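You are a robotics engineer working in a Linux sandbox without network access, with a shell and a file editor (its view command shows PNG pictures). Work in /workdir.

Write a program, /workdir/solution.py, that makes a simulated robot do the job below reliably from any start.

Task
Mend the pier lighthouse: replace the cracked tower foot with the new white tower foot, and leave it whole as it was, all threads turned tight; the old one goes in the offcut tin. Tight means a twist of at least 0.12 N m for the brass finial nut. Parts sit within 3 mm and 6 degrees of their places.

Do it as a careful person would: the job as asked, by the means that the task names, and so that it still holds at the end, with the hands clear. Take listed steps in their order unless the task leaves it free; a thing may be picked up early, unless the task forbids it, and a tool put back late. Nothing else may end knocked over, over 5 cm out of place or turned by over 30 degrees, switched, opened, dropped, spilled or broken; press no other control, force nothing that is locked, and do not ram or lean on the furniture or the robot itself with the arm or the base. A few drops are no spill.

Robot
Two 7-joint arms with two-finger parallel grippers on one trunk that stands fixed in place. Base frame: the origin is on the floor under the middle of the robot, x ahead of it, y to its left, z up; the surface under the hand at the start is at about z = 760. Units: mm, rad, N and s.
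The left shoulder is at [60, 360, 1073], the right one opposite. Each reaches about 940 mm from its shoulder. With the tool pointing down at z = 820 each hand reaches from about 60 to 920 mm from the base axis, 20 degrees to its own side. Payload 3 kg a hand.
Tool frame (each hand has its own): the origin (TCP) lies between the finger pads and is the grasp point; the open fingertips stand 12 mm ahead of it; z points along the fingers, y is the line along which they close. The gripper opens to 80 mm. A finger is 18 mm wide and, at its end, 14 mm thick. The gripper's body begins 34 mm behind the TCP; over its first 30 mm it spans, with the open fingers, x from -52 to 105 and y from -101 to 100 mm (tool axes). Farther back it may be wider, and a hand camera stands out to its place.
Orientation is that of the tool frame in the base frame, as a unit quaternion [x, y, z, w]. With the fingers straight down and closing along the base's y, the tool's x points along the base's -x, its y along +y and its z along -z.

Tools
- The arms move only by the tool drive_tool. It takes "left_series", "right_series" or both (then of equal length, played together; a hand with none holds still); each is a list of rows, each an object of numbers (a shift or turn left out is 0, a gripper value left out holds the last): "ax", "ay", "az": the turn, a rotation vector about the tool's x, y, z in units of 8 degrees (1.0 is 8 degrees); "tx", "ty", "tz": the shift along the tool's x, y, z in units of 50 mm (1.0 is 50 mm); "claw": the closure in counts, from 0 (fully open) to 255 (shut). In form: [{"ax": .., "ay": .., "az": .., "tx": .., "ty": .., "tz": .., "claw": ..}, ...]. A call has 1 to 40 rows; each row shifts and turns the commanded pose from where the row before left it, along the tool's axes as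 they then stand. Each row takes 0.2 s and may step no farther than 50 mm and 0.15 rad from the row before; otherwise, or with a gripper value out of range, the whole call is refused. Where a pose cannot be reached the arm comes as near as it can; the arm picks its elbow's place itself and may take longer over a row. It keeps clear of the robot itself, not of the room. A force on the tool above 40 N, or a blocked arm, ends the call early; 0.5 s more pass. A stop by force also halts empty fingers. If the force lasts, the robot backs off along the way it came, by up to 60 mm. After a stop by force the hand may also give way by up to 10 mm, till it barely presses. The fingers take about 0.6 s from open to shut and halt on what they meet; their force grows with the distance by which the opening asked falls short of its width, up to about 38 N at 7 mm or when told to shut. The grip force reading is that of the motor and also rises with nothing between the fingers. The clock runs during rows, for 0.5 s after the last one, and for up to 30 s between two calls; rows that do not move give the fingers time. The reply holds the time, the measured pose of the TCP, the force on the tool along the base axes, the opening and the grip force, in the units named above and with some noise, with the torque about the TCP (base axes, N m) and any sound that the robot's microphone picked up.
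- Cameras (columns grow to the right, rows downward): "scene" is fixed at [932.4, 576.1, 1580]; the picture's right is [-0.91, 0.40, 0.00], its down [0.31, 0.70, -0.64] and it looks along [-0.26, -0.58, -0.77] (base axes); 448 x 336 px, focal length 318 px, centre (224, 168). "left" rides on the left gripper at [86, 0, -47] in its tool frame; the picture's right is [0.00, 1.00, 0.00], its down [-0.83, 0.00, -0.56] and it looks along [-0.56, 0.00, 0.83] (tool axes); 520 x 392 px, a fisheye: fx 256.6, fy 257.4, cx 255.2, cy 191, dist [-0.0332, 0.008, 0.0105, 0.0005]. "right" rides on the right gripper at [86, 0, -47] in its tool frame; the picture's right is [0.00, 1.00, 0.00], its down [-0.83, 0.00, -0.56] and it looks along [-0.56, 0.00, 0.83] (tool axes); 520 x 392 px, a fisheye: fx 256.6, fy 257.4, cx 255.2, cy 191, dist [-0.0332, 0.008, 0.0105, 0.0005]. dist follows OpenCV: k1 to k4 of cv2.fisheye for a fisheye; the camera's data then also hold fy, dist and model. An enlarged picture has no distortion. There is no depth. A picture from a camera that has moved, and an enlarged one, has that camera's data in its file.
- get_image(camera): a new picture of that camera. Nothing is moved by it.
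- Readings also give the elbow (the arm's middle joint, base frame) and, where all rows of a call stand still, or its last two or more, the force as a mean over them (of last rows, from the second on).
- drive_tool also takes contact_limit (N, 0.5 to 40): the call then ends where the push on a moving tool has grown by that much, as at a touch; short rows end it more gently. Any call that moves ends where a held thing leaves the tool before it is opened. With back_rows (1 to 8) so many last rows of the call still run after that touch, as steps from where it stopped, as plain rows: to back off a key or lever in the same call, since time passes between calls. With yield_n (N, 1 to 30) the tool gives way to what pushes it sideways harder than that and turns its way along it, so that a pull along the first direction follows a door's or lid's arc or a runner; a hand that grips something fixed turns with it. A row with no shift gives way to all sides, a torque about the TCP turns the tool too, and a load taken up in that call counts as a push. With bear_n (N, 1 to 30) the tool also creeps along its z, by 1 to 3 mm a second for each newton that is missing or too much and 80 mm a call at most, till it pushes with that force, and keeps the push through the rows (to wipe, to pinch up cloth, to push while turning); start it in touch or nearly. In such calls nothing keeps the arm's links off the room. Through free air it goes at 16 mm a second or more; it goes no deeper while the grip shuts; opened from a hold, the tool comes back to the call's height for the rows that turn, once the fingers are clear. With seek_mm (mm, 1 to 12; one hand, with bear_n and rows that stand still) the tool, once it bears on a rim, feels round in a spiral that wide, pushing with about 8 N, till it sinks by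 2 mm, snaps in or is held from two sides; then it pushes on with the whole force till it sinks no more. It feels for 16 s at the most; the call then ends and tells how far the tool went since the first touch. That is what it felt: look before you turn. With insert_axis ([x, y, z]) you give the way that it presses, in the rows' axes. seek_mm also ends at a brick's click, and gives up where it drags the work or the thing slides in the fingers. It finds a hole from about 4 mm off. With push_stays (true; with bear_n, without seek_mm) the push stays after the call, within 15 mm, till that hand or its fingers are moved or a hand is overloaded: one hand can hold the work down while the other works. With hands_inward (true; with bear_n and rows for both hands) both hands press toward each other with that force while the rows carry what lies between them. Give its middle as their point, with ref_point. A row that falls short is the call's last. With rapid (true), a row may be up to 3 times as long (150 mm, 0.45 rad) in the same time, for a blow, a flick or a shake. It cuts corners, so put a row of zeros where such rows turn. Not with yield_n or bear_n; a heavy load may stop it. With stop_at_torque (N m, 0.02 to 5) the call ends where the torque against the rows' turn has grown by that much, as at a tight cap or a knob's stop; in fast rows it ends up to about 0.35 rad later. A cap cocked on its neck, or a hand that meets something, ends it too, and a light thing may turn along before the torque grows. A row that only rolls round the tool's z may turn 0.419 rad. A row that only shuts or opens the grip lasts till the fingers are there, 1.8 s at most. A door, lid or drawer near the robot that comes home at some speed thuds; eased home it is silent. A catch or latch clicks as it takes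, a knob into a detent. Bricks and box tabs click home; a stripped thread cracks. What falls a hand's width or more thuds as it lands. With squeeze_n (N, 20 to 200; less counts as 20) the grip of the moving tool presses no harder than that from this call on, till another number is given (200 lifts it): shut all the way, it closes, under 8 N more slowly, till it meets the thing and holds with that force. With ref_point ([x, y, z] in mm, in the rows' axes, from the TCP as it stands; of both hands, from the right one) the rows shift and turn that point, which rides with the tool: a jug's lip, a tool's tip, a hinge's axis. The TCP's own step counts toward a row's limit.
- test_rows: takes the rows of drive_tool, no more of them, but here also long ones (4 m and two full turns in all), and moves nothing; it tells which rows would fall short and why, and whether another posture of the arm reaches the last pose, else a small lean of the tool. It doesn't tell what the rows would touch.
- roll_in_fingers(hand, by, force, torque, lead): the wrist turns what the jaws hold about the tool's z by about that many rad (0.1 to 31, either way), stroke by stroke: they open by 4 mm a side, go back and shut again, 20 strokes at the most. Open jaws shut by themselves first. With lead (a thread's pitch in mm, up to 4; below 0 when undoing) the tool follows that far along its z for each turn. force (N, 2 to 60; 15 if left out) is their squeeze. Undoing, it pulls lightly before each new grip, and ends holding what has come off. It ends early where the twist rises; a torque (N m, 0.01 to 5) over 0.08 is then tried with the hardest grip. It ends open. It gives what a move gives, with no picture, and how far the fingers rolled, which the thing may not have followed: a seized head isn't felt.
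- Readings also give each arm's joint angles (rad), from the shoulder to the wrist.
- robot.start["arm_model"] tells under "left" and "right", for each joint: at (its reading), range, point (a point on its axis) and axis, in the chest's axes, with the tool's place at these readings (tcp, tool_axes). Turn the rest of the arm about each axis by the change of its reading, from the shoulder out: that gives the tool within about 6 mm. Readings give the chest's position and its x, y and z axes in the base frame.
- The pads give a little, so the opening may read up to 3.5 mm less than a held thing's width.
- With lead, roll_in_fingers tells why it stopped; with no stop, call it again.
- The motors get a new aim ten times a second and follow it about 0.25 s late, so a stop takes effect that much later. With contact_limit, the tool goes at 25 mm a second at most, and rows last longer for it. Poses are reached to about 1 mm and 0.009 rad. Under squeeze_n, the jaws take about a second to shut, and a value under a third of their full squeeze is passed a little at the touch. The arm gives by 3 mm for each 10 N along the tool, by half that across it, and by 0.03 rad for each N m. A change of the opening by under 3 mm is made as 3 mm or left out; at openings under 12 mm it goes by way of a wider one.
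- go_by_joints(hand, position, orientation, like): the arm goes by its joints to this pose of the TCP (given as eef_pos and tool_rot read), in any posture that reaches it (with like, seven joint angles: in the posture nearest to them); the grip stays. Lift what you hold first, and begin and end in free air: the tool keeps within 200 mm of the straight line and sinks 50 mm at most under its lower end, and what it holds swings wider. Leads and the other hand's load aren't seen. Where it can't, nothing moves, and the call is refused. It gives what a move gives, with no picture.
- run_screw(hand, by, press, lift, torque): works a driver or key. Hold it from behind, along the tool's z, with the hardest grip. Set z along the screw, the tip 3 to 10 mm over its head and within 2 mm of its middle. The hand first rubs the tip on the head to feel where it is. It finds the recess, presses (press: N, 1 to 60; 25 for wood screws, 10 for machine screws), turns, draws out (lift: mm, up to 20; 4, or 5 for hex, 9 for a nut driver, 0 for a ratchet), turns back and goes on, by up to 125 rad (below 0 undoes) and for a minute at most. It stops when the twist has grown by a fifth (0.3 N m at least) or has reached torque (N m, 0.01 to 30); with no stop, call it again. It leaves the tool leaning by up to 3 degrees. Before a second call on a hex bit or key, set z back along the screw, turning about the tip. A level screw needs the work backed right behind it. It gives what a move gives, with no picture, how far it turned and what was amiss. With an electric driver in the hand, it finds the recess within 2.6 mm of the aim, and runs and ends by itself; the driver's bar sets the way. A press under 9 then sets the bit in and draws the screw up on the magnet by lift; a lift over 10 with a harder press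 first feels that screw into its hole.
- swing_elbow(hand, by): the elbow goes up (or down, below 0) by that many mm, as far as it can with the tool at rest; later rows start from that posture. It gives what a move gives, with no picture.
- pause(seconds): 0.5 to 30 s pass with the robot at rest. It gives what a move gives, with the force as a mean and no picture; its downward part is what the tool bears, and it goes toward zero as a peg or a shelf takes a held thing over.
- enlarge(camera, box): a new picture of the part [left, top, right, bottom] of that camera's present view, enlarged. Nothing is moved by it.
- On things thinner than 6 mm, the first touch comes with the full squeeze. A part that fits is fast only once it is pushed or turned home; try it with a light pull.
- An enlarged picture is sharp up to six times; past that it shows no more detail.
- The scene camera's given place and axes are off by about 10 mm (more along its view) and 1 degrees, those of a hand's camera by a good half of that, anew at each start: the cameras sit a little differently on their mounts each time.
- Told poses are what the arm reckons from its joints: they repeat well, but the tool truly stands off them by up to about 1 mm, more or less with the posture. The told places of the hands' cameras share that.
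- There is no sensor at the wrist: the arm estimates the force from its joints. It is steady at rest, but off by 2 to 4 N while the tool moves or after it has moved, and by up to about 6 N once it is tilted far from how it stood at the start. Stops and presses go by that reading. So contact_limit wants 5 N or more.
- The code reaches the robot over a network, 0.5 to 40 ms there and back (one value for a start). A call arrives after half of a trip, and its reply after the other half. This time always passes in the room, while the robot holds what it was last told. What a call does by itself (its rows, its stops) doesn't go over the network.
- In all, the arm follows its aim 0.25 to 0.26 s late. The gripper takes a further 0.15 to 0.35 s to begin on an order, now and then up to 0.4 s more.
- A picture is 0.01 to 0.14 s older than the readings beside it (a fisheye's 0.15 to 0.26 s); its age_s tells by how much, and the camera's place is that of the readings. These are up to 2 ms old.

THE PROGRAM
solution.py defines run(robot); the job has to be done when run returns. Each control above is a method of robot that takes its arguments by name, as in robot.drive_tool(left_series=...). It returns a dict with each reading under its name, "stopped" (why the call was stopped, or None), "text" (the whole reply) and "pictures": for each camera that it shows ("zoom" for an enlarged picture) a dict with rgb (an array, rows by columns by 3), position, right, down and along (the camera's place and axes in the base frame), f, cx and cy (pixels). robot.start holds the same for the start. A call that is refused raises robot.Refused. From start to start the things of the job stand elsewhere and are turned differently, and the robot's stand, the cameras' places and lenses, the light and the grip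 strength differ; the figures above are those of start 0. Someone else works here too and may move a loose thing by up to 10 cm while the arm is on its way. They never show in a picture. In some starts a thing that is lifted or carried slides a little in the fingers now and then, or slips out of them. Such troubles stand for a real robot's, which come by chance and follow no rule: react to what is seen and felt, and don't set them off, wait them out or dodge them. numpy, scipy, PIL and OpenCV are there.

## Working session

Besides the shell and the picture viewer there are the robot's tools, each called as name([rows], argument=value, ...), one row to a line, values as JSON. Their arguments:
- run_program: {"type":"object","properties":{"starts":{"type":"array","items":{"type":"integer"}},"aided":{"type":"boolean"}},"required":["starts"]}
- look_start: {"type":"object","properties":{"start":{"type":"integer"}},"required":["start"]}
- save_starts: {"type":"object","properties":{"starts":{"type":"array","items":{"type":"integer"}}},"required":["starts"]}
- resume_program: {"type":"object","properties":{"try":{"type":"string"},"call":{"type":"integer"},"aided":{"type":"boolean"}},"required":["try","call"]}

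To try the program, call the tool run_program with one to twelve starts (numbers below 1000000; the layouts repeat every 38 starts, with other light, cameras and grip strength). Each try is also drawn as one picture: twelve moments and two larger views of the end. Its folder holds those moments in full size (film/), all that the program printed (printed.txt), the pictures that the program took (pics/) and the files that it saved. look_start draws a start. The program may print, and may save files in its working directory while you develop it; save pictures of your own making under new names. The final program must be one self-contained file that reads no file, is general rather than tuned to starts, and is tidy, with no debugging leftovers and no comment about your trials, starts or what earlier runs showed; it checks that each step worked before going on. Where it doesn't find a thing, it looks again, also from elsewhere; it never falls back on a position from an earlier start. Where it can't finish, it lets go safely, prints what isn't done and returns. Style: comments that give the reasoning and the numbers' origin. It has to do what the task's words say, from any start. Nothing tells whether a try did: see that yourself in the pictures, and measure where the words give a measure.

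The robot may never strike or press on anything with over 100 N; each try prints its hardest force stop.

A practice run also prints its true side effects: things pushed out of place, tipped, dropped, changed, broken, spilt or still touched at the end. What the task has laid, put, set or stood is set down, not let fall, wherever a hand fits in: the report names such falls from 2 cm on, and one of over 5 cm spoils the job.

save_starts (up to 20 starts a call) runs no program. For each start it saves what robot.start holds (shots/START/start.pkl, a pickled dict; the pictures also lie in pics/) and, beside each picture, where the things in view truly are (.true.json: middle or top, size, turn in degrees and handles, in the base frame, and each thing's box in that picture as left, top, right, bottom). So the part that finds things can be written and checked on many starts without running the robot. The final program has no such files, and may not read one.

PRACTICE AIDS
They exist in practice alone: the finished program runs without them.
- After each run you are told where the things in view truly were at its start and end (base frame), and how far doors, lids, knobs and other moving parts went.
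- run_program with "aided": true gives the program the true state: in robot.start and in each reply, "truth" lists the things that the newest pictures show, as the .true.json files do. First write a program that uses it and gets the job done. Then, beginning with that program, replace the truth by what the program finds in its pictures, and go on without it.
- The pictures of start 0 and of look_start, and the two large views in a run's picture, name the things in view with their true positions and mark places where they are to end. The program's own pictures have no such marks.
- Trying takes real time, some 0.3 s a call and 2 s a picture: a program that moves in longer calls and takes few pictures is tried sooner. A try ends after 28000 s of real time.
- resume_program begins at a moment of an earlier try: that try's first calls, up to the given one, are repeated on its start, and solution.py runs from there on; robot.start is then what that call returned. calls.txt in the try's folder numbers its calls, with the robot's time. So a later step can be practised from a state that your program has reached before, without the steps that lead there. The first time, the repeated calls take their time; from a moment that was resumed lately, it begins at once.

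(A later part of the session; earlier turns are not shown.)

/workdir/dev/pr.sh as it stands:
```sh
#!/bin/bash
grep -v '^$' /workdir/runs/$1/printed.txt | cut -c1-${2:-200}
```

run_program(starts=[100,113,6,8,9,10,11,12,14,16], aided=true)

```text
start 100: the program ran to its end; ended at 976 s after 652 calls; force stops 0; side effects: none; picture: runs/023_start100/film.png
truly, at the start (base frame, mm): model pier middle [613.0, -81.0, 832.0], turned -33.0 degrees; white tower foot middle [628.0, 22.0, 778.0], turned -71.0 degrees; red tower top middle [613.0, -81.0, 833.0], turned -33.0 degrees; black gallery middle [613.0, -81.0, 856.0], turned -33.0 degrees; yellow lantern middle [613.0, -81.0, 869.0], turned -33.0 degrees; green roof middle [613.0, -81.0, 888.0], turned -33.0 degrees; brass finial nut middle [613.0, -81.0, 906.0], turned -33.0 degrees; cracked tower foot middle [613.0, -81.0, 800.0], turned -33.0 degrees; offcut tin top [700.0, -560.0, 761.0], turned -90.0 degrees; frigate hull middle [630.0, 190.0, 769.0], turned -93.0 degrees; destroyer hull middle [700.0, 200.0, 769.0], turned -78.0 degrees; tug hull middle [785.0, 200.0, 770.0], turned -85.0 degrees; cork sanding block middle [640.0, -400.0, 772.0], turned -82.0 degrees; kitchen scale tare button middle [784.0, 375.0, 779.0], slid to -0.0 (shut 0.0, open 2.0); dusting brush middle [615.0, -570.0, 776.0], turned -87.0 degrees; tiny wide delta jet middle [950.0, 60.0, 768.0], turned -90.0 degrees
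truly, at the end (base frame, mm): model pier middle [614.0, -82.0, 832.0], turned -33.0 degrees; white tower foot middle [614.0, -82.0, 800.0], turned 147.0 degrees; red tower top middle [614.0, -82.0, 833.0], turned -11.0 degrees; black gallery middle [614.0, -82.0, 856.0], turned -32.0 degrees; yellow lantern middle [614.0, -82.0, 869.0], turned -77.0 degrees; green roof middle [614.0, -82.0, 888.0], turned -28.0 degrees; brass finial nut middle [614.0, -82.0, 906.0], turned 129.0 degrees; cracked tower foot middle [699.0, -560.0, 782.0], turned 158.0 degrees; offcut tin top [700.0, -560.0, 761.0], turned -90.0 degrees; cork sanding block middle [640.0, -400.0, 772.0], turned -82.0 degrees; blue detail brush middle [655.0, 419.0, 763.0], turned -93.0 degrees; dusting brush middle [615.0, -570.0, 776.0], turned -87.0 degrees; red paint brush middle [695.0, 429.0, 763.0], turned -86.0 degrees
truly, parts that move: kitchen scale tare button slides from 0 (shut) to 2 (open) mm: -0 at the start, -0 to -0 on the way, -0 at the end; middle table drawer slides from 0 (shut) to 310 (open) mm: 0 at the start, 0 to 0 on the way, 0 at the end; booklet cover turns from 0 (shut) to 180 (open) degrees: -0 at the start, -0 to -0 on the way, -0 at the end; dial turns from 0 (shut) to 355 (open) degrees: 0 at the start, 0 to 0 on the way, 0 at the end; right table drawer slides from 0 (shut) to 310 (open) mm: 0 at the start, 0 to 0 on the way, 0 at the end
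[-25/-32 T 0.26] NIP 5.1 906.4 20.4 w[-84/-32 - 0.59] w[-84/-32 T 0.04] NIP 5.9 906.5 20.1 w[-139/-32 - 0.59] w[-139/-33 T 0.04] NIP 6.4 906.3 19.9 w[170/-36 - 0.59] w[170/-36 T 0.26] NIP 4.2 906.1 20.1 w[162/-34 T 0.02] 627 949.6 ON finial nut [  0.   0.   0. 162.   0.] mod 0 pier [613. -85. 760. -34.   0.]
650 972.9   fit find_oblong [614. -83. 760. -33.   0.] 0.51
652 976.3 END 162/-33 pier [ 1. -1.] 0.0
The lighthouse is mended and the cracked foot is in the tin.
652 976.3 cpu 60.910670423

start 113: the program ran to its end; ended at 1138 s after 747 calls; force stops 0; side effects: none; picture: runs/023_start113/film.png
truly, at the start (base frame, mm): model pier middle [801.0, -138.0, 832.0], turned 152.0 degrees; white tower foot middle [946.0, -214.0, 778.0], turned 113.0 degrees; red tower top middle [801.0, -138.0, 833.0], turned 152.0 degrees; black gallery middle [801.0, -138.0, 856.0], turned 152.0 degrees; yellow lantern middle [801.0, -138.0, 869.0], turned 152.0 degrees; green roof middle [801.0, -138.0, 888.0], turned 152.0 degrees; brass finial nut middle [801.0, -138.0, 906.0], turned 152.0 degrees; cracked tower foot middle [801.0, -138.0, 800.0], turned 152.0 degrees; offcut tin top [850.0, 310.0, 761.0], turned 90.0 degrees; tiny mid-size delta jet middle [555.0, -309.0, 786.0], turned 90.0 degrees; tiny swept-wing attack jet middle [555.0, -278.0, 786.0], turned 89.0 degrees; model aircraft carrier middle [464.0, -204.0, 856.0], turned 90.0 degrees; model submarine middle [481.0, -15.0, 859.0], turned 93.0 degrees; tiny wide-winged bomber middle [552.0, -220.0, 788.0], turned 90.0 degrees; aircraft sprue middle [576.0, -256.0, 778.0], turned 90.0 degrees; ship nameplate middle [534.0, -207.0, 786.0], turned 90.0 degrees
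truly, at the end (base frame, mm): model pier middle [801.0, -138.0, 832.0], turned 152.0 degrees; white tower foot middle [801.0, -138.0, 800.0], turned 91.0 degrees; red tower top middle [801.0, -138.0, 833.0], turned 166.0 degrees; black gallery middle [801.0, -138.0, 856.0], turned 152.0 degrees; yellow lantern middle [801.0, -138.0, 869.0], turned 151.0 degrees; green roof middle [801.0, -138.0, 888.0], turned 145.0 degrees; brass finial nut middle [801.0, -138.0, 906.0], turned -35.0 degrees; cracked tower foot middle [849.0, 306.0, 782.0], turned 59.0 degrees; offcut tin top [850.0, 310.0, 761.0], turned 90.0 degrees; dial middle [580.0, 410.0, 808.0], turned to 0.0 degrees (shut 0.0, open 355.0); kitchen timer middle [580.0, 410.0, 777.0], turned 90.0 degrees; tiny mid-size delta jet middle [555.0, -309.0, 786.0], turned 90.0 degrees; model aircraft carrier middle [464.0, -204.0, 856.0], turned 90.0 degrees; tiny swept-wing attack jet middle [555.0, -278.0, 786.0], turned 89.0 degrees; wooden display base middle [449.0, -219.0, 775.0], turned 90.0 degrees; masking tape middle [600.0, 550.0, 772.0], turned 90.0 degrees
truly, parts that move: dial turns from 0 (shut) to 355 (open) degrees: 0 at the start, 0 to 0 on the way, 0 at the end; kitchen scale tare button slides from 0 (shut) to 2 (open) mm: -0 at the start, -0 to -0 on the way, -0 at the end; booklet cover turns from 0 (shut) to 180 (open) degrees: -0 at the start, -0 to -0 on the way, -0 at the end
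-69/146 - 0.59] w[-69/146 - 0.59] w[-69/145 T 0.02] NIP 4.3 906.2 22.6 w[-126/145 - 0.59] w[-125/148 T 0.04] NIP 2.9 906.2 23.2 w[-170/144 - 0.59] w[-170/143 T 0.04] NIP 2.3 906.0 23.3 w[173/140 T 0.04] 722 1109.5 ON finial nut [   0.    0.    0. -187.    0.] mod -7 pier [ 801. -137.  760.  -40.    0.]
745 1133.1   fit find_oblong [ 801. -138.  760.  -28.    0.] 0.67
747 1137.5 END 173/152 pier [0. 0.] 0.0
The lighthouse is mended and the cracked foot is in the tin.
747 1137.5 cpu 65.654025386

start 6: the program ran to its end; ended at 1033 s after 711 calls; force stops 0; side effects: none; picture: runs/023_start6/film.png
truly, at the start (base frame, mm): model pier middle [698.0, -73.0, 832.0], turned -101.0 degrees; white tower foot middle [653.0, 57.0, 778.0], turned -85.0 degrees; red tower top middle [698.0, -73.0, 833.0], turned -101.0 degrees; black gallery middle [698.0, -73.0, 856.0], turned -101.0 degrees; yellow lantern middle [698.0, -73.0, 869.0], turned -101.0 degrees; green roof middle [698.0, -73.0, 888.0], turned -101.0 degrees; brass finial nut middle [698.0, -73.0, 906.0], turned -101.0 degrees; cracked tower foot middle [698.0, -73.0, 800.0], turned -101.0 degrees; offcut tin top [700.0, -560.0, 761.0], turned -90.0 degrees; frigate hull middle [630.0, 190.0, 769.0], turned -93.0 degrees; cork sanding block middle [640.0, -400.0, 772.0], turned -82.0 degrees; destroyer hull middle [700.0, 200.0, 769.0], turned -78.0 degrees; dusting brush middle [615.0, -570.0, 776.0], turned -87.0 degrees; offcut tin middle [700.0, -560.0, 774.0], turned -96.0 degrees; tiny jet middle [640.0, -228.0, 764.0], turned -90.0 degrees; spare runner middle [640.0, -230.0, 762.0], turned -90.0 degrees
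truly, at the end (base frame, mm): model pier middle [698.0, -74.0, 832.0], turned -101.0 degrees; white tower foot middle [699.0, -73.0, 800.0], turned -101.0 degrees; red tower top middle [699.0, -74.0, 833.0], turned -101.0 degrees; black gallery middle [699.0, -74.0, 856.0], turned -101.0 degrees; yellow lantern middle [699.0, -74.0, 869.0], turned -107.0 degrees; green roof middle [699.0, -74.0, 888.0], turned -62.0 degrees; brass finial nut middle [698.0, -74.0, 906.0], turned 94.0 degrees; cracked tower foot middle [700.0, -560.0, 782.0], turned 163.0 degrees; offcut tin top [700.0, -560.0, 761.0], turned -90.0 degrees; cork sanding block middle [640.0, -400.0, 772.0], turned -82.0 degrees; blue detail brush middle [655.0, 419.0, 763.0], turned -93.0 degrees; dusting brush middle [615.0, -570.0, 776.0], turned -87.0 degrees; red paint brush middle [695.0, 429.0, 763.0], turned -86.0 degrees
truly, parts that move: booklet cover turns from 0 (shut) to 180 (open) degrees: -0 at the start, -0 to -0 on the way, -0 at the end; kitchen scale tare button slides from 0 (shut) to 2 (open) mm: -0 at the start, -0 to -0 on the way, -0 at the end; dial turns from 0 (shut) to 355 (open) degrees: 0 at the start, 0 to 0 on the way, 0 at the end
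7/-104 T 0.04] NIP 2.0 905.5 34.3 w[-165/-104 T 0.26] 684 1006.2 ON finial nut [  0.   0.   0. 195.   0.] mod -3 pier [693. -70. 760.  76.   0.]
  ** JUMP 691 put_back: white tower foot [693.0, -71.0, 800.0] [699. -73. 800.] 0
  ** JUMP 691 put_back: red tower top [693.0, -71.0, 833.0] [699. -74. 833.] 0
707 1029.0   fit find_oblong [698. -73. 760.  79.   0.] 0.61
709 1032.6 END -165/-101 pier [ 0. -1.] 0.0
The lighthouse is mended and the cracked foot is in the tin.
709 1032.6 cpu 69.12882874

start 8: the program ran to its end; ended at 832 s after 581 calls; force stops 0; side effects: none; picture: runs/023_start8/film.png
truly, at the start (base frame, mm): model pier middle [569.0, -85.0, 832.0], turned -128.0 degrees; white tower foot middle [653.0, -5.0, 778.0], turned -109.0 degrees; red tower top middle [569.0, -85.0, 833.0], turned -128.0 degrees; black gallery middle [569.0, -85.0, 856.0], turned -128.0 degrees; yellow lantern middle [569.0, -85.0, 869.0], turned -128.0 degrees; green roof middle [569.0, -85.0, 888.0], turned -128.0 degrees; brass finial nut middle [569.0, -85.0, 906.0], turned -128.0 degrees; cracked tower foot middle [569.0, -85.0, 800.0], turned -128.0 degrees; offcut tin top [700.0, -560.0, 761.0], turned -90.0 degrees; frigate hull middle [630.0, 190.0, 769.0], turned -93.0 degrees; destroyer hull middle [700.0, 200.0, 769.0], turned -78.0 degrees; tug hull middle [785.0, 200.0, 770.0], turned -85.0 degrees; cork sanding block middle [640.0, -400.0, 772.0], turned -82.0 degrees; tiny jet middle [640.0, -228.0, 764.0], turned -90.0 degrees; spare runner middle [640.0, -230.0, 762.0], turned -90.0 degrees
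truly, at the end (base frame, mm): model pier middle [569.0, -84.0, 832.0], turned -128.0 degrees; white tower foot middle [569.0, -84.0, 800.0], turned -69.0 degrees; red tower top middle [569.0, -84.0, 833.0], turned -114.0 degrees; black gallery middle [569.0, -84.0, 856.0], turned -106.0 degrees; yellow lantern middle [569.0, -84.0, 869.0], turned -127.0 degrees; green roof middle [569.0, -84.0, 888.0], turned -127.0 degrees; brass finial nut middle [569.0, -84.0, 906.0], turned -58.0 degrees; cracked tower foot middle [701.0, -560.0, 782.0], turned 37.0 degrees; offcut tin top [700.0, -560.0, 761.0], turned -90.0 degrees; cork sanding block middle [640.0, -400.0, 772.0], turned -82.0 degrees; blue detail brush middle [655.0, 419.0, 763.0], turned -93.0 degrees; dusting brush middle [615.0, -570.0, 776.0], turned -87.0 degrees; red paint brush middle [695.0, 429.0, 763.0], turned -86.0 degrees
truly, parts that move: middle table drawer slides from 0 (shut) to 310 (open) mm: 0 at the start, 0 to 0 on the way, 0 at the end; kitchen scale tare button slides from 0 (shut) to 2 (open) mm: -0 at the start, -0 to -0 on the way, -0 at the end; booklet cover turns from 0 (shut) to 180 (open) degrees: -0 at the start, -0 to -0 on the way, -0 at the end; dial turns from 0 (shut) to 355 (open) degrees: 0 at the start, 0 to 0 on the way, 0 at the end
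P 563 put_back: white tower foot [568.0, -92.0, 800.0] [570. -85. 800.] 0
  ** JUMP 563 put_back: red tower top [568.0, -92.0, 833.0] [570. -84. 833.] 0
  ** JUMP 563 put_back: black gallery [568.0, -92.0, 856.0] [569. -84. 856.] 0
  ** JUMP 563 put_back: yellow lantern [568.0, -92.0, 869.0] [570. -84. 869.] 0
579 828.8   fit find_oblong [569. -85. 760.  52.   0.] 0.57
581 832.4 END 70/-128 pier [0. 1.] 0.0
The lighthouse is mended and the cracked foot is in the tin.
581 832.4 cpu 54.664568873

start 9: the program ran to its end; ended at 888 s after 588 calls; force stops 0; side effects: none; picture: runs/023_start9/film.png
truly, at the start (base frame, mm): model pier middle [613.0, -117.0, 832.0], turned -13.0 degrees; white tower foot middle [497.0, -12.0, 778.0], turned -66.0 degrees; red tower top middle [613.0, -117.0, 833.0], turned -13.0 degrees; black gallery middle [613.0, -117.0, 856.0], turned -13.0 degrees; yellow lantern middle [613.0, -117.0, 869.0], turned -13.0 degrees; green roof middle [613.0, -117.0, 888.0], turned -13.0 degrees; brass finial nut middle [613.0, -117.0, 906.0], turned -13.0 degrees; cracked tower foot middle [613.0, -117.0, 800.0], turned -13.0 degrees; offcut tin top [600.0, -560.0, 761.0], turned -90.0 degrees; frigate hull middle [530.0, 190.0, 769.0], turned -93.0 degrees; destroyer hull middle [600.0, 200.0, 769.0], turned -78.0 degrees; cork sanding block middle [540.0, -400.0, 772.0], turned -82.0 degrees; middle table drawer middle [417.0, -30.0, 654.0], slid to 0.0 (shut 0.0, open 310.0); tiny jet middle [540.0, -228.0, 764.0], turned -90.0 degrees; spare runner middle [540.0, -230.0, 762.0], turned -90.0 degrees; tug hull middle [685.0, 200.0, 770.0], turned -85.0 degrees
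truly, at the end (base frame, mm): model pier middle [613.0, -118.0, 832.0], turned -13.0 degrees; white tower foot middle [613.0, -117.0, 800.0], turned -73.0 degrees; red tower top middle [613.0, -117.0, 833.0], turned -12.0 degrees; black gallery middle [613.0, -118.0, 856.0], turned -8.0 degrees; yellow lantern middle [613.0, -118.0, 869.0], turned -12.0 degrees; green roof middle [613.0, -118.0, 888.0], turned -26.0 degrees; brass finial nut middle [613.0, -118.0, 906.0], turned -43.0 degrees; cracked tower foot middle [601.0, -559.0, 782.0], turned -4.0 degrees; offcut tin top [600.0, -560.0, 761.0], turned -90.0 degrees; cork sanding block middle [540.0, -400.0, 772.0], turned -82.0 degrees; blue detail brush middle [555.0, 419.0, 763.0], turned -93.0 degrees; dusting brush middle [515.0, -570.0, 776.0], turned -87.0 degrees; red paint brush middle [595.0, 429.0, 763.0], turned -86.0 degrees; offcut tin middle [600.0, -560.0, 774.0], turned -96.0 degrees; tiny jet middle [540.0, -228.0, 764.0], turned -90.0 degrees; spare runner middle [540.0, -230.0, 762.0], turned -90.0 degrees
truly, parts that move: middle table drawer slides from 0 (shut) to 310 (open) mm: 0 at the start, 0 to 0 on the way, 0 at the end; kitchen scale tare button slides from 0 (shut) to 2 (open) mm: -0 at the start, -0 to -0 on the way, -0 at the end; booklet cover turns from 0 (shut) to 180 (open) degrees: -0 at the start, -0 to -0 on the way, -0 at the end; dial turns from 0 (shut) to 355 (open) degrees: 0 at the start, 0 to 0 on the way, 0 at the end
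 w[143/-15 - 0.59] w[122/-15 - 0.59] w[116/-15 T 0.04] NIP 7.9 906.2 30.0 w[58/-15 - 0.59] w[58/-15 T 0.33] NIP 6.5 906.1 30.0 w[0/-15 - 0.59] w[0/-15 - 0.59] w[1/-16 T 0.04] NIP 6.2 905.9 29.9 w[-31/-20 T 0.26] 563 860.5 ON finial nut [  0.   0.   0. -31.   0.] mod 5 pier [ 608. -122.  760.  -21.    0.]
586 884.0   fit find_oblong [ 613. -120.  760.  -12.    0.] 0.52
588 887.5 END -30/-13 pier [ 0. -1.] 0.0
The lighthouse is mended and the cracked foot is in the tin.
588 887.5 cpu 53.81932058

start 10: the program ran to its end; ended at 905 s after 620 calls; force stops 1, the hardest at 40 N; side effects: none; picture: runs/023_start10/film.png
truly, at the start (base frame, mm): model pier middle [393.0, -199.0, 832.0], turned -141.0 degrees; white tower foot middle [532.0, -65.0, 778.0], turned -101.0 degrees; red tower top middle [393.0, -199.0, 833.0], turned -141.0 degrees; black gallery middle [393.0, -199.0, 856.0], turned -141.0 degrees; yellow lantern middle [393.0, -199.0, 869.0], turned -141.0 degrees; green roof middle [393.0, -199.0, 888.0], turned -141.0 degrees; brass finial nut middle [393.0, -199.0, 906.0], turned -141.0 degrees; cracked tower foot middle [393.0, -199.0, 800.0], turned -141.0 degrees; offcut tin top [600.0, -560.0, 761.0], turned -90.0 degrees; dusting brush middle [515.0, -570.0, 776.0], turned -87.0 degrees; cork sanding block middle [540.0, -400.0, 772.0], turned -82.0 degrees; offcut tin middle [600.0, -560.0, 774.0], turned -96.0 degrees; microfibre cloth middle [603.0, -743.0, 763.0], its own corners [[510.0, -645.0, 763.0], [504.0, -830.0, 763.0], [690.0, -837.0, 763.0], [696.0, -651.0, 763.0]], 100% lying open; frigate hull middle [530.0, 190.0, 769.0], turned -93.0 degrees; destroyer hull middle [600.0, 200.0, 769.0],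 turned -78.0 degrees
truly, at the end (base frame, mm): model pier middle [393.0, -199.0, 832.0], turned -141.0 degrees; white tower foot middle [393.0, -198.0, 800.0], turned -80.0 degrees; red tower top middle [393.0, -199.0, 833.0], turned -140.0 degrees; black gallery middle [393.0, -199.0, 856.0], turned -140.0 degrees; yellow lantern middle [393.0, -199.0, 869.0], turned -141.0 degrees; green roof middle [393.0, -199.0, 888.0], turned -148.0 degrees; brass finial nut middle [393.0, -199.0, 906.0], turned 32.0 degrees; cracked tower foot middle [599.0, -559.0, 782.0], turned -146.0 degrees; offcut tin top [600.0, -560.0, 761.0], turned -90.0 degrees; cork sanding block middle [540.0, -400.0, 772.0], turned -82.0 degrees; blue detail brush middle [555.0, 419.0, 763.0], turned -93.0 degrees; dusting brush middle [515.0, -570.0, 776.0], turned -87.0 degrees; red paint brush middle [595.0, 429.0, 763.0], turned -86.0 degrees; offcut tin middle [600.0, -560.0, 774.0], turned -96.0 degrees; tiny jet middle [540.0, -228.0, 764.0], turned -90.0 degrees; spare runner middle [540.0, -230.0, 762.0], turned -90.0 degrees
truly, parts that move: kitchen scale tare button slides from 0 (shut) to 2 (open) mm: -0 at the start, -0 to -0 on the way, -0 at the end; middle table drawer slides from 0 (shut) to 310 (open) mm: 0 at the start, 0 to 0 on the way, 0 at the end; right table drawer slides from 0 (shut) to 310 (open) mm: 0 at the start, 0 to 0 on the way, 0 at the end; booklet cover turns from 0 (shut) to 180 (open) degrees: -0 at the start, -0 to -0 on the way, -0 at the end; dial turns from 0 (shut) to 355 (open) degrees: 0 at the start, 0 to 0 on the way, 0 at the end
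w 1 (right hand): the force on the tool passed its limit at 40 N (the readings are from
NIP -2.7 906.2 43.1 w[-153/-141 - 0.59] w[-153/-142 - 0.59] w[-153/-142 T 0.33] NIP 6.5 906.2 42.6 w[172/-142 T 0.02] 595 879.6 ON finial nut [  0.   0.   0. 172.   0.] mod -8 pier [ 392. -201.  760.   38.    0.]
618 902.3   fit find_oblong [ 393. -199.  760.   40.    0.] 0.49
620 905.4 END 173/-141 pier [0. 0.] 0.0
The lighthouse is mended and the cracked foot is in the tin.
620 905.4 cpu 55.57597071599999

start 11: the program ran to its end; ended at 878 s after 598 calls; force stops 0; side effects: none; picture: runs/023_start11/film.png
truly, at the start (base frame, mm): model pier middle [617.0, -77.0, 832.0], turned -91.0 degrees; white tower foot middle [568.0, 62.0, 778.0], turned -86.0 degrees; red tower top middle [617.0, -77.0, 833.0], turned -91.0 degrees; black gallery middle [617.0, -77.0, 856.0], turned -91.0 degrees; yellow lantern middle [617.0, -77.0, 869.0], turned -91.0 degrees; green roof middle [617.0, -77.0, 888.0], turned -91.0 degrees; brass finial nut middle [617.0, -77.0, 906.0], turned -91.0 degrees; cracked tower foot middle [617.0, -77.0, 800.0], turned -91.0 degrees; offcut tin top [650.0, -560.0, 761.0], turned -90.0 degrees; cork sanding block middle [590.0, -400.0, 772.0], turned -82.0 degrees; destroyer hull middle [650.0, 200.0, 769.0], turned -78.0 degrees; dusting brush middle [565.0, -570.0, 776.0], turned -87.0 degrees; frigate hull middle [580.0, 190.0, 769.0], turned -93.0 degrees; offcut tin middle [650.0, -560.0, 774.0], turned -96.0 degrees; tug hull middle [735.0, 200.0, 770.0], turned -85.0 degrees; tiny jet middle [590.0, -228.0, 764.0], turned -90.0 degrees
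truly, at the end (base frame, mm): model pier middle [617.0, -78.0, 832.0], turned -92.0 degrees; white tower foot middle [617.0, -77.0, 800.0], turned -92.0 degrees; red tower top middle [617.0, -77.0, 833.0], turned -107.0 degrees; black gallery middle [617.0, -77.0, 856.0], turned -93.0 degrees; yellow lantern middle [617.0, -77.0, 869.0], turned -93.0 degrees; green roof middle [617.0, -77.0, 888.0], turned -93.0 degrees; brass finial nut middle [617.0, -78.0, 906.0], turned 81.0 degrees; cracked tower foot middle [651.0, -559.0, 782.0], turned 173.0 degrees; offcut tin top [650.0, -560.0, 761.0], turned -90.0 degrees; cork sanding block middle [590.0, -400.0, 772.0], turned -82.0 degrees; blue detail brush middle [605.0, 419.0, 763.0], turned -93.0 degrees; dusting brush middle [565.0, -570.0, 776.0], turned -87.0 degrees; red paint brush middle [645.0, 429.0, 763.0], turned -86.0 degrees; offcut tin middle [650.0, -560.0, 774.0], turned -96.0 degrees; tiny jet middle [590.0, -228.0, 764.0], turned -90.0 degrees; spare runner middle [590.0, -230.0, 762.0], turned -90.0 degrees
truly, parts that move: middle table drawer slides from 0 (shut) to 310 (open) mm: 0 at the start, 0 to 0 on the way, 0 at the end; booklet cover turns from 0 (shut) to 180 (open) degrees: -0 at the start, -0 to -0 on the way, -0 at the end; kitchen scale tare button slides from 0 (shut) to 2 (open) mm: -0 at the start, -0 to -0 on the way, -0 at the end; left table drawer slides from 0 (shut) to 310 (open) mm: 0 at the start, 0 to 0 on the way, 0 at the end; dial turns from 0 (shut) to 355 (open) degrees: 0 at the start, 0 to 0 on the way, 0 at the end
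80 put_back: white tower foot [609.0, -71.0, 800.0] [616. -77. 800.] 0
  ** JUMP 580 put_back: red tower top [609.0, -71.0, 833.0] [617. -77. 833.] 0
  ** JUMP 580 put_back: black gallery [609.0, -71.0, 856.0] [617. -77. 856.] 0
  ** JUMP 580 put_back: yellow lantern [609.0, -71.0, 869.0] [617. -77. 869.] 0
596 873.9   fit find_oblong [616. -77. 760. -92.   0.] 0.56
598 877.6 END 173/-92 pier [ 0. -1.] -1.0
The lighthouse is mended and the cracked foot is in the tin.
598 877.6 cpu 54.101708868

start 12: the program ran to its end; ended at 859 s after 577 calls; force stops 0; side effects: none; picture: runs/023_start12/film.png
truly, at the start (base frame, mm): model pier middle [437.0, -134.0, 832.0], turned -143.0 degrees; white tower foot middle [507.0, -55.0, 778.0], turned -101.0 degrees; red tower top middle [437.0, -134.0, 833.0], turned -143.0 degrees; black gallery middle [437.0, -134.0, 856.0], turned -143.0 degrees; yellow lantern middle [437.0, -134.0, 869.0], turned -143.0 degrees; green roof middle [437.0, -134.0, 888.0], turned -143.0 degrees; brass finial nut middle [437.0, -134.0, 906.0], turned -143.0 degrees; cracked tower foot middle [437.0, -134.0, 800.0], turned -143.0 degrees; offcut tin top [600.0, -610.0, 761.0], turned -90.0 degrees; destroyer hull middle [600.0, 150.0, 769.0], turned -78.0 degrees; frigate hull middle [530.0, 140.0, 769.0], turned -93.0 degrees; tug hull middle [685.0, 150.0, 770.0], turned -85.0 degrees; cork sanding block middle [540.0, -450.0, 772.0], turned -82.0 degrees; dusting brush middle [515.0, -620.0, 776.0], turned -87.0 degrees; offcut tin middle [600.0, -610.0, 774.0], turned -96.0 degrees; tiny wide delta jet middle [850.0, 10.0, 768.0], turned -90.0 degrees
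truly, at the end (base frame, mm): model pier middle [437.0, -134.0, 832.0], turned -143.0 degrees; white tower foot middle [438.0, -135.0, 800.0], turned -23.0 degrees; red tower top middle [438.0, -135.0, 833.0], turned -142.0 degrees; black gallery middle [438.0, -135.0, 856.0], turned -142.0 degrees; yellow lantern middle [437.0, -135.0, 869.0], turned -142.0 degrees; green roof middle [437.0, -135.0, 888.0], turned -135.0 degrees; brass finial nut middle [437.0, -134.0, 906.0], turned 92.0 degrees; cracked tower foot middle [601.0, -610.0, 782.0], turned -147.0 degrees; offcut tin top [600.0, -610.0, 761.0], turned -90.0 degrees; cork sanding block middle [540.0, -450.0, 772.0], turned -82.0 degrees; blue detail brush middle [555.0, 369.0, 763.0], turned -93.0 degrees; red paint brush middle [595.0, 379.0, 763.0], turned -86.0 degrees; tiny jet middle [540.0, -278.0, 764.0], turned -90.0 degrees; spare runner middle [540.0, -280.0, 762.0], turned -90.0 degrees; dusting brush middle [515.0, -620.0, 776.0], turned -87.0 degrees; offcut tin middle [600.0, -610.0, 774.0], turned -96.0 degrees
truly, parts that move: kitchen scale tare button slides from 0 (shut) to 2 (open) mm: -0 at the start, -0 to -0 on the way, -0 at the end; middle table drawer slides from 0 (shut) to 310 (open) mm: 0 at the start, 0 to 0 on the way, 0 at the end; right table drawer slides from 0 (shut) to 310 (open) mm: 0 at the start, 0 to 0 on the way, 0 at the end; dial turns from 0 (shut) to 355 (open) degrees: 0 at the start, 0 to 0 on the way, 0 at the end
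ower foot [436.0, -141.0, 800.0] [ 438. -135.  800.] 0
  ** JUMP 559 put_back: red tower top [435.0, -141.0, 833.0] [ 438. -135.  833.] 0
  ** JUMP 559 put_back: black gallery [435.0, -141.0, 856.0] [ 438. -135.  856.] 0
  ** JUMP 559 put_back: yellow lantern [435.0, -141.0, 869.0] [ 438. -135.  869.] 0
575 855.7   fit find_oblong [ 438. -135.  760.   36.    0.] 0.54
577 859.1 END -125/-143 pier [0. 0.] 0.0
The lighthouse is mended and the cracked foot is in the tin.
577 859.1 cpu 52.230336015

start 14: the program ran to its end; ended at 987 s after 678 calls; force stops 0; side effects: none; picture: runs/023_start14/film.png
truly, at the start (base frame, mm): model pier middle [410.0, -158.0, 832.0], turned -123.0 degrees; white tower foot middle [497.0, -48.0, 778.0], turned -92.0 degrees; red tower top middle [410.0, -158.0, 833.0], turned -123.0 degrees; black gallery middle [410.0, -158.0, 856.0], turned -123.0 degrees; yellow lantern middle [410.0, -158.0, 869.0], turned -123.0 degrees; green roof middle [410.0, -158.0, 888.0], turned -123.0 degrees; brass finial nut middle [410.0, -158.0, 906.0], turned -123.0 degrees; cracked tower foot middle [410.0, -158.0, 800.0], turned -123.0 degrees; offcut tin top [600.0, -560.0, 761.0], turned -90.0 degrees; dusting brush middle [515.0, -570.0, 776.0], turned -87.0 degrees; cork sanding block middle [540.0, -400.0, 772.0], turned -82.0 degrees; offcut tin middle [600.0, -560.0, 774.0], turned -96.0 degrees; tiny jet middle [540.0, -228.0, 764.0], turned -90.0 degrees; spare runner middle [540.0, -230.0, 762.0], turned -90.0 degrees; frigate hull middle [530.0, 190.0, 769.0], turned -93.0 degrees; microfibre cloth middle [603.0, -743.0, 763.0], its own corners [[510.0, -645.0, 763.0], [504.0, -830.0, 763.0], [690.0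, -837.0, 763.0], [695.0, -652.0, 763.0]], 100% lying open
truly, at the end (base frame, mm): model pier middle [410.0, -159.0, 832.0], turned -123.0 degrees; white tower foot middle [410.0, -159.0, 800.0], turned 57.0 degrees; red tower top middle [410.0, -159.0, 833.0], turned -123.0 degrees; black gallery middle [410.0, -159.0, 856.0], turned -127.0 degrees; yellow lantern middle [410.0, -159.0, 869.0], turned -127.0 degrees; green roof middle [410.0, -159.0, 888.0], turned -122.0 degrees; brass finial nut middle [410.0, -159.0, 906.0], turned 152.0 degrees; cracked tower foot middle [603.0, -560.0, 782.0], turned -82.0 degrees; offcut tin top [600.0, -560.0, 761.0], turned -90.0 degrees; cork sanding block middle [540.0, -400.0, 772.0], turned -82.0 degrees; blue detail brush middle [555.0, 419.0, 763.0], turned -93.0 degrees; dusting brush middle [515.0, -570.0, 776.0], turned -87.0 degrees; red paint brush middle [595.0, 429.0, 763.0], turned -86.0 degrees; offcut tin middle [600.0, -560.0, 774.0], turned -96.0 degrees; tiny jet middle [540.0, -228.0, 764.0], turned -90.0 degrees; spare runner middle [540.0, -230.0, 762.0], turned -90.0 degrees
truly, parts that move: kitchen scale tare button slides from 0 (shut) to 2 (open) mm: -0 at the start, -0 to -0 on the way, -0 at the end; middle table drawer slides from 0 (shut) to 310 (open) mm: 0 at the start, 0 to 0 on the way, 0 at the end; right table drawer slides from 0 (shut) to 310 (open) mm: 0 at the start, 0 to 0 on the way, 0 at the end; booklet cover turns from 0 (shut) to 180 (open) degrees: -0 at the start, -0 to -0 on the way, -0 at the end; dial turns from 0 (shut) to 355 (open) degrees: 0 at the start, 0 to 0 on the way, 0 at the end
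.40] NIP 8.8 906.2 20.4 w[55/-144 - 0.59] w[55/-143 T 0.02] NIP 9.1 906.2 21.0 w[-4/-143 - 0.59] w[-4/-145 T 0.02] NIP 6.7 906.1 19.8 w[-57/-146 - 0.59] w[-58/-144 T 0.26] NIP 4.4 905.8 21.3 w[-86/-144 T 0.04] 653 959.8 ON finial nut [ -1.   0.   0. 274.   0.] mod 4 pier [ 407. -158.  760.   36.    0.]
676 983.3   fit find_oblong [ 410. -159.  760.   57.    0.] 0.60
678 986.5 END -85/-123 pier [ 0. -1.] 0.0
The lighthouse is mended and the cracked foot is in the tin.
678 986.5 cpu 61.172595042

start 16: the program ran to its end; ended at 830 s after 582 calls; force stops 0; side effects: none; picture: runs/023_start16/film.png
truly, at the start (base frame, mm): model pier middle [442.0, 52.0, 832.0], turned -126.0 degrees; white tower foot middle [542.0, 31.0, 778.0], turned -105.0 degrees; red tower top middle [442.0, 52.0, 833.0], turned -126.0 degrees; black gallery middle [442.0, 52.0, 856.0], turned -126.0 degrees; yellow lantern middle [442.0, 52.0, 869.0], turned -126.0 degrees; green roof middle [442.0, 52.0, 888.0], turned -126.0 degrees; brass finial nut middle [442.0, 52.0, 906.0], turned -126.0 degrees; cracked tower foot middle [442.0, 52.0, 800.0], turned -126.0 degrees; offcut tin top [650.0, -560.0, 761.0], turned -90.0 degrees; tiny jet middle [590.0, -228.0, 764.0], turned -90.0 degrees; spare runner middle [590.0, -230.0, 762.0], turned -90.0 degrees; cork sanding block middle [590.0, -400.0, 772.0], turned -82.0 degrees; frigate hull middle [580.0, 190.0, 769.0], turned -93.0 degrees; destroyer hull middle [650.0, 200.0, 769.0], turned -78.0 degrees
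truly, at the end (base frame, mm): model pier middle [442.0, 52.0, 832.0], turned -126.0 degrees; white tower foot middle [442.0, 52.0, 800.0], turned -126.0 degrees; red tower top middle [442.0, 52.0, 833.0], turned -111.0 degrees; black gallery middle [442.0, 52.0, 856.0], turned -124.0 degrees; yellow lantern middle [442.0, 52.0, 869.0], turned -125.0 degrees; green roof middle [442.0, 52.0, 888.0], turned -125.0 degrees; brass finial nut middle [442.0, 52.0, 906.0], turned 144.0 degrees; cracked tower foot middle [652.0, -559.0, 782.0], turned 48.0 degrees; offcut tin top [650.0, -560.0, 761.0], turned -90.0 degrees; cork sanding block middle [590.0, -400.0, 772.0], turned -82.0 degrees; blue detail brush middle [605.0, 419.0, 763.0], turned -93.0 degrees; dusting brush middle [565.0, -570.0, 776.0], turned -87.0 degrees; red paint brush middle [645.0, 429.0, 763.0], turned -86.0 degrees; offcut tin middle [650.0, -560.0, 774.0], turned -96.0 degrees; tiny jet middle [590.0, -228.0, 764.0], turned -90.0 degrees; spare runner middle [590.0, -230.0, 762.0], turned -90.0 degrees
truly, parts that move: middle table drawer slides from 0 (shut) to 310 (open) mm: 0 at the start, 0 to 0 on the way, 0 at the end; right table drawer slides from 0 (shut) to 310 (open) mm: 0 at the start, 0 to 0 on the way, 0 at the end; booklet cover turns from 0 (shut) to 180 (open) degrees: -0 at the start, -0 to -0 on the way, -0 at the end; dial turns from 0 (shut) to 355 (open) degrees: 0 at the start, 0 to 0 on the way, 0 at the end
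  52. 910.] 0 j4 2.14
448 620.8 held finial nut [-0.83  0.02  0.39] tilt -2.3 (0) score 0.65
w[73/-134 - 0.59] w[38/-134 - 0.59] w[4/-134 - 0.59] w[-31/-134 - 0.59] w[-47/-137 T 0.42] NIP 8.9 906.8 42.3 w[-90/-138 T 0.42] 557 803.0 ON finial nut [  0.   0.   0. 270.   0.] mod 0 pier [439.  55. 760.  42.   0.]
580 826.3   fit find_oblong [443.  52. 760.  54.   0.] 0.65
582 830.3 END -90/-126 pier [0. 0.] 0.0
The lighthouse is mended and the cracked foot is in the tin.
582 830.3 cpu 55.698277118
```

```bash
cd /workdir; for s in 100 113 6 8 9 10 11 12 14 16; do echo "== $s"; dev/pr.sh 023_start$s 900 | grep -E "w\[|Trying|DROP|  !|found" | sed 's/ 0.59\]/]/g' | cut -c1-700; done
```

```text
== 100
 45  65.3 found new foot [628.  21. 761.  -8.  -0.] [628.  22. 760. -71.   0.]
  ! 312 put_on/thread/approach:red tower top drive_tool None stopped in row 4 (right hand): the held thing left the tool; the commanded pose is now the measured 
Trying again: the red tower top slipped out of the fingers.
331 480.9 found red tower top [454. -35. 760.  -2.  -0.] [453. -35. 760. -55.   0.]
w[125/-31 -] w[92/-31 -] w[57/-30 -] w[31/-31 T 0.42] NIP 9.4 906.7 19.6 w[-25/-31 -] w[-25/-32 T 0.26] NIP 5.1 906.4 20.4 w[-84/-32 -] w[-84/-32 T 0.04] NIP 5.9 906.5 20.1 w[-139/-32 -] w[-139/-33 T 0.04] NIP 6.4 906.3 19.9 w[170/-36 -] w[170/-36 T 0.26] NIP 4.2 906.1 20.1 w[162/-34 T 0.02] 627 949.6 ON finial nut [  0.   0.   0. 162.   0.] mod 0 pier [613. -85. 760. -34.   0.]
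== 113
 69  90.7 found new foot [ 948. -214.  760.    5.   -0.] [ 946. -214.  760.  113.    0.]
Trying again: the new foot wasn't where it had been.
359 522.6 found new foot [ 905. -138.  761.   17.   -0.] [ 905. -138.  760.  114.    0.]
  ! 367 put_on/take/pick/grasp/approach:new foot drive_tool None stopped in row 3 (right hand): the force on the tool changed by as much as was asked; the commanded 
  ! 371 put_on/take/pick/grasp/approach:new foot drive_tool None stopped in row 4 (right hand): the force on the tool changed by as much as was asked; the commanded 
  ! 379 put_on/take/pick/grasp/approach:new foot drive_tool None stopped in row 4 (right hand): the force on the tool changed by as much as was asked; the commanded 
w[144/151 -] w[110/151 -] w[75/151 -] w[46/151 -] w[45/150 T 0.26] NIP 5.2 906.3 23.3 w[-15/149 -] w[-16/150 T 0.02] NIP 5.1 906.7 23.1 w[-69/146 -] w[-69/146 -] w[-69/145 T 0.02] NIP 4.3 906.2 22.6 w[-126/145 -] w[-125/148 T 0.04] NIP 2.9 906.2 23.2 w[-170/144 -] w[-170/143 T 0.04] NIP 2.3 906.0 23.3 w[173/140 T 0.04] 722 1109.5 ON finial nut [   0.    0.    0. -187.    0.] mod -7 pier [ 801. -137.  760.  -40.    0.]
== 6
 45  67.9 found new foot [652.  58. 761.   1.  -0.] [653.  57. 760. -85.   0.]
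  ! 234 take_off/take/lift_off:red tower top drive_tool None stopped in row 6 (right hand): the held thing left the tool; the commanded pose is now the measured 
Trying again: the red tower top slipped out of the fingers.
251 357.5 found red tower top on rod [698. -73. 818. -97.   0.]
312 452.8 DROP put_on/thread/approach:new foot [652.2, 55.0, 970.0]
Trying again: the new foot slipped out of the fingers.
  ! 321 find_tower/find_oblong/likely_places/look_over:new foot go_by_joints None None
338 477.1 found new foot [652.  55. 760.  -1.  -0.] [653.  55. 760. -85.   0.]
  ! 350 put_on/thread/approach:new foot drive_tool None stopped in row 8 (right hand): the held thing left the tool; the commanded pose is now the measured 
Trying again: the new foot slipped out of the fingers.
368 518.3 found new foot [763.  87. 760.  -5.  -0.] [763.  86. 760. -84.   0.]
w[137/-103 -] w[103/-103 -] w[68/-103 -] w[40/-103 T 0.42] NIP 4.7 905.9 34.4 w[-19/-103 -] w[-19/-104 T 0.04] NIP 6.4 906.1 34.3 w[-78/-104 -] w[-78/-104 T 0.33] NIP 5.8 906.1 34.3 w[-137/-104 -] w[-137/-104 T 0.04] NIP 2.0 905.5 34.3 w[-165/-104 T 0.26] 684 1006.2 ON finial nut [  0.   0.   0. 195.   0.] mod -3 pier [693. -70. 760.  76.   0.]
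== 8
 45  60.9 found new foot [653.  -5. 761. -13.  -0.] [ 653.   -5.  760. -109.    0.]
Trying again: the finial nut stuck on the rod.
w[-167/-122 -] w[160/-123 -] w[127/-124 -] w[103/-125 T 0.40] NIP 6.3 906.5 36.1 w[70/-132 T 0.17] 556 806.1 ON finial nut [ 0.  0.  0. 70.  0.] mod -2 pier [568. -93. 760.  48.   0.]
== 9
 45  63.1 found new foot [497. -13. 762.  -5.  -0.] [497. -12. 760. -66.   0.]
w[-149/-14 -] w[176/-14 -] w[143/-15 -] w[122/-15 -] w[116/-15 T 0.04] NIP 7.9 906.2 30.0 w[58/-15 -] w[58/-15 T 0.33] NIP 6.5 906.1 30.0 w[0/-15 -] w[0/-15 -] w[1/-16 T 0.04] NIP 6.2 905.9 29.9 w[-31/-20 T 0.26] 563 860.5 ON finial nut [  0.   0.   0. -31.   0.] mod 5 pier [ 608. -122.  760.  -21.    0.]
== 10
 45  61.8 found new foot [531. -64. 762. -19.  -1.] [ 532.  -65.  760. -101.    0.]
w[128/-139 -] w[93/-139 -] w[59/-139 -] w[26/-139 -] w[22/-139 T 0.28] NIP 3.6 906.1 43.1 w[-41/-139 -] w[-41/-139 T 0.04] NIP 5.0 906.3 42.9 w[-100/-140 -] w[-100/-140 T 0.04]   ! 562 put_on/tighten/nip_up:finial nut drive_tool None stopped in row 1 (right hand): the force on the tool passed its limit at 40 N (the readings are from
NIP -2.7 906.2 43.1 w[-153/-141 -] w[-153/-142 -] w[-153/-142 T 0.33] NIP 6.5 906.2 42.6 w[172/-142 T 0.02] 595 879.6 ON finial nut [  0.   0.   0. 172.   0.] mod -8 pier [ 392. -201.  760.   38.    0.]
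== 11
 45  63.3 found new foot [567.  62. 761.   2.  -0.] [568.  62. 760. -86.   0.]
w[71/-96 -] w[37/-96 -] w[3/-96 -] w[-29/-96 -] w[-37/-96 T 0.04] NIP 6.7 906.3 21.0 w[-96/-97 -] w[-96/-93 T 0.04] NIP 7.4 906.2 21.0 w[-155/-93 -] w[-155/-93 T 0.02] NIP 7.5 906.4 21.3 w[173/-94 T 0.04] 573 850.0 ON finial nut [  0.   0.   0. 173.   0.] mod -7 pier [609. -71. 760. -94.   0.]
== 12
 45  63.8 found new foot [507. -56. 760. -13.  -0.] [ 507.  -55.  760. -101.    0.]
w[73/-151 -] w[38/-151 -] w[1/-151 -] w[-26/-151 -] w[-35/-151 T 0.04] NIP 7.8 905.8 38.8 w[-93/-151 -] w[-93/-151 T 0.02] NIP 5.2 905.9 39.0 w[-125/-151 T 0.04] 552 832.3 ON finial nut [  1.   0.   0. 235.   0.] mod 1 pier [ 436. -142.  760.   29.    0.]
== 14
 45  62.5 found new foot [498. -48. 761. -12.  -0.] [497. -48. 760. -92.   0.]
  ! 139 take_off/park/approach:finial nut drive_tool None stopped in row 1 (right hand): the held thing left the tool; the commanded pose is now the measured 
Trying again: the finial nut slipped out of the fingers.
157 211.0 found finial nut on rod [ 414. -159.  901.  -67.    0.]
w[-136/-120 -] w[-170/-120 -] w[156/-120 -] w[134/-133 -] w[104/-134 T 0.40] NIP 8.8 906.2 20.4 w[55/-144 -] w[55/-143 T 0.02] NIP 9.1 906.2 21.0 w[-4/-143 -] w[-4/-145 T 0.02] NIP 6.7 906.1 19.8 w[-57/-146 -] w[-58/-144 T 0.26] NIP 4.4 905.8 21.3 w[-86/-144 T 0.04] 653 959.8 ON finial nut [ -1.   0.   0. 274.   0.] mod 4 pier [ 407. -158.  760.   36.    0.]
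== 16
 65  78.6 found new foot [543.  32. 761.  -6.  -0.] [ 542.   31.  760. -105.    0.]
w[73/-134 -] w[38/-134 -] w[4/-134 -] w[-31/-134 -] w[-47/-137 T 0.42] NIP 8.9 906.8 42.3 w[-90/-138 T 0.42] 557 803.0 ON finial nut [  0.   0.   0. 270.   0.] mod 0 pier [439.  55. 760.  42.   0.]
```

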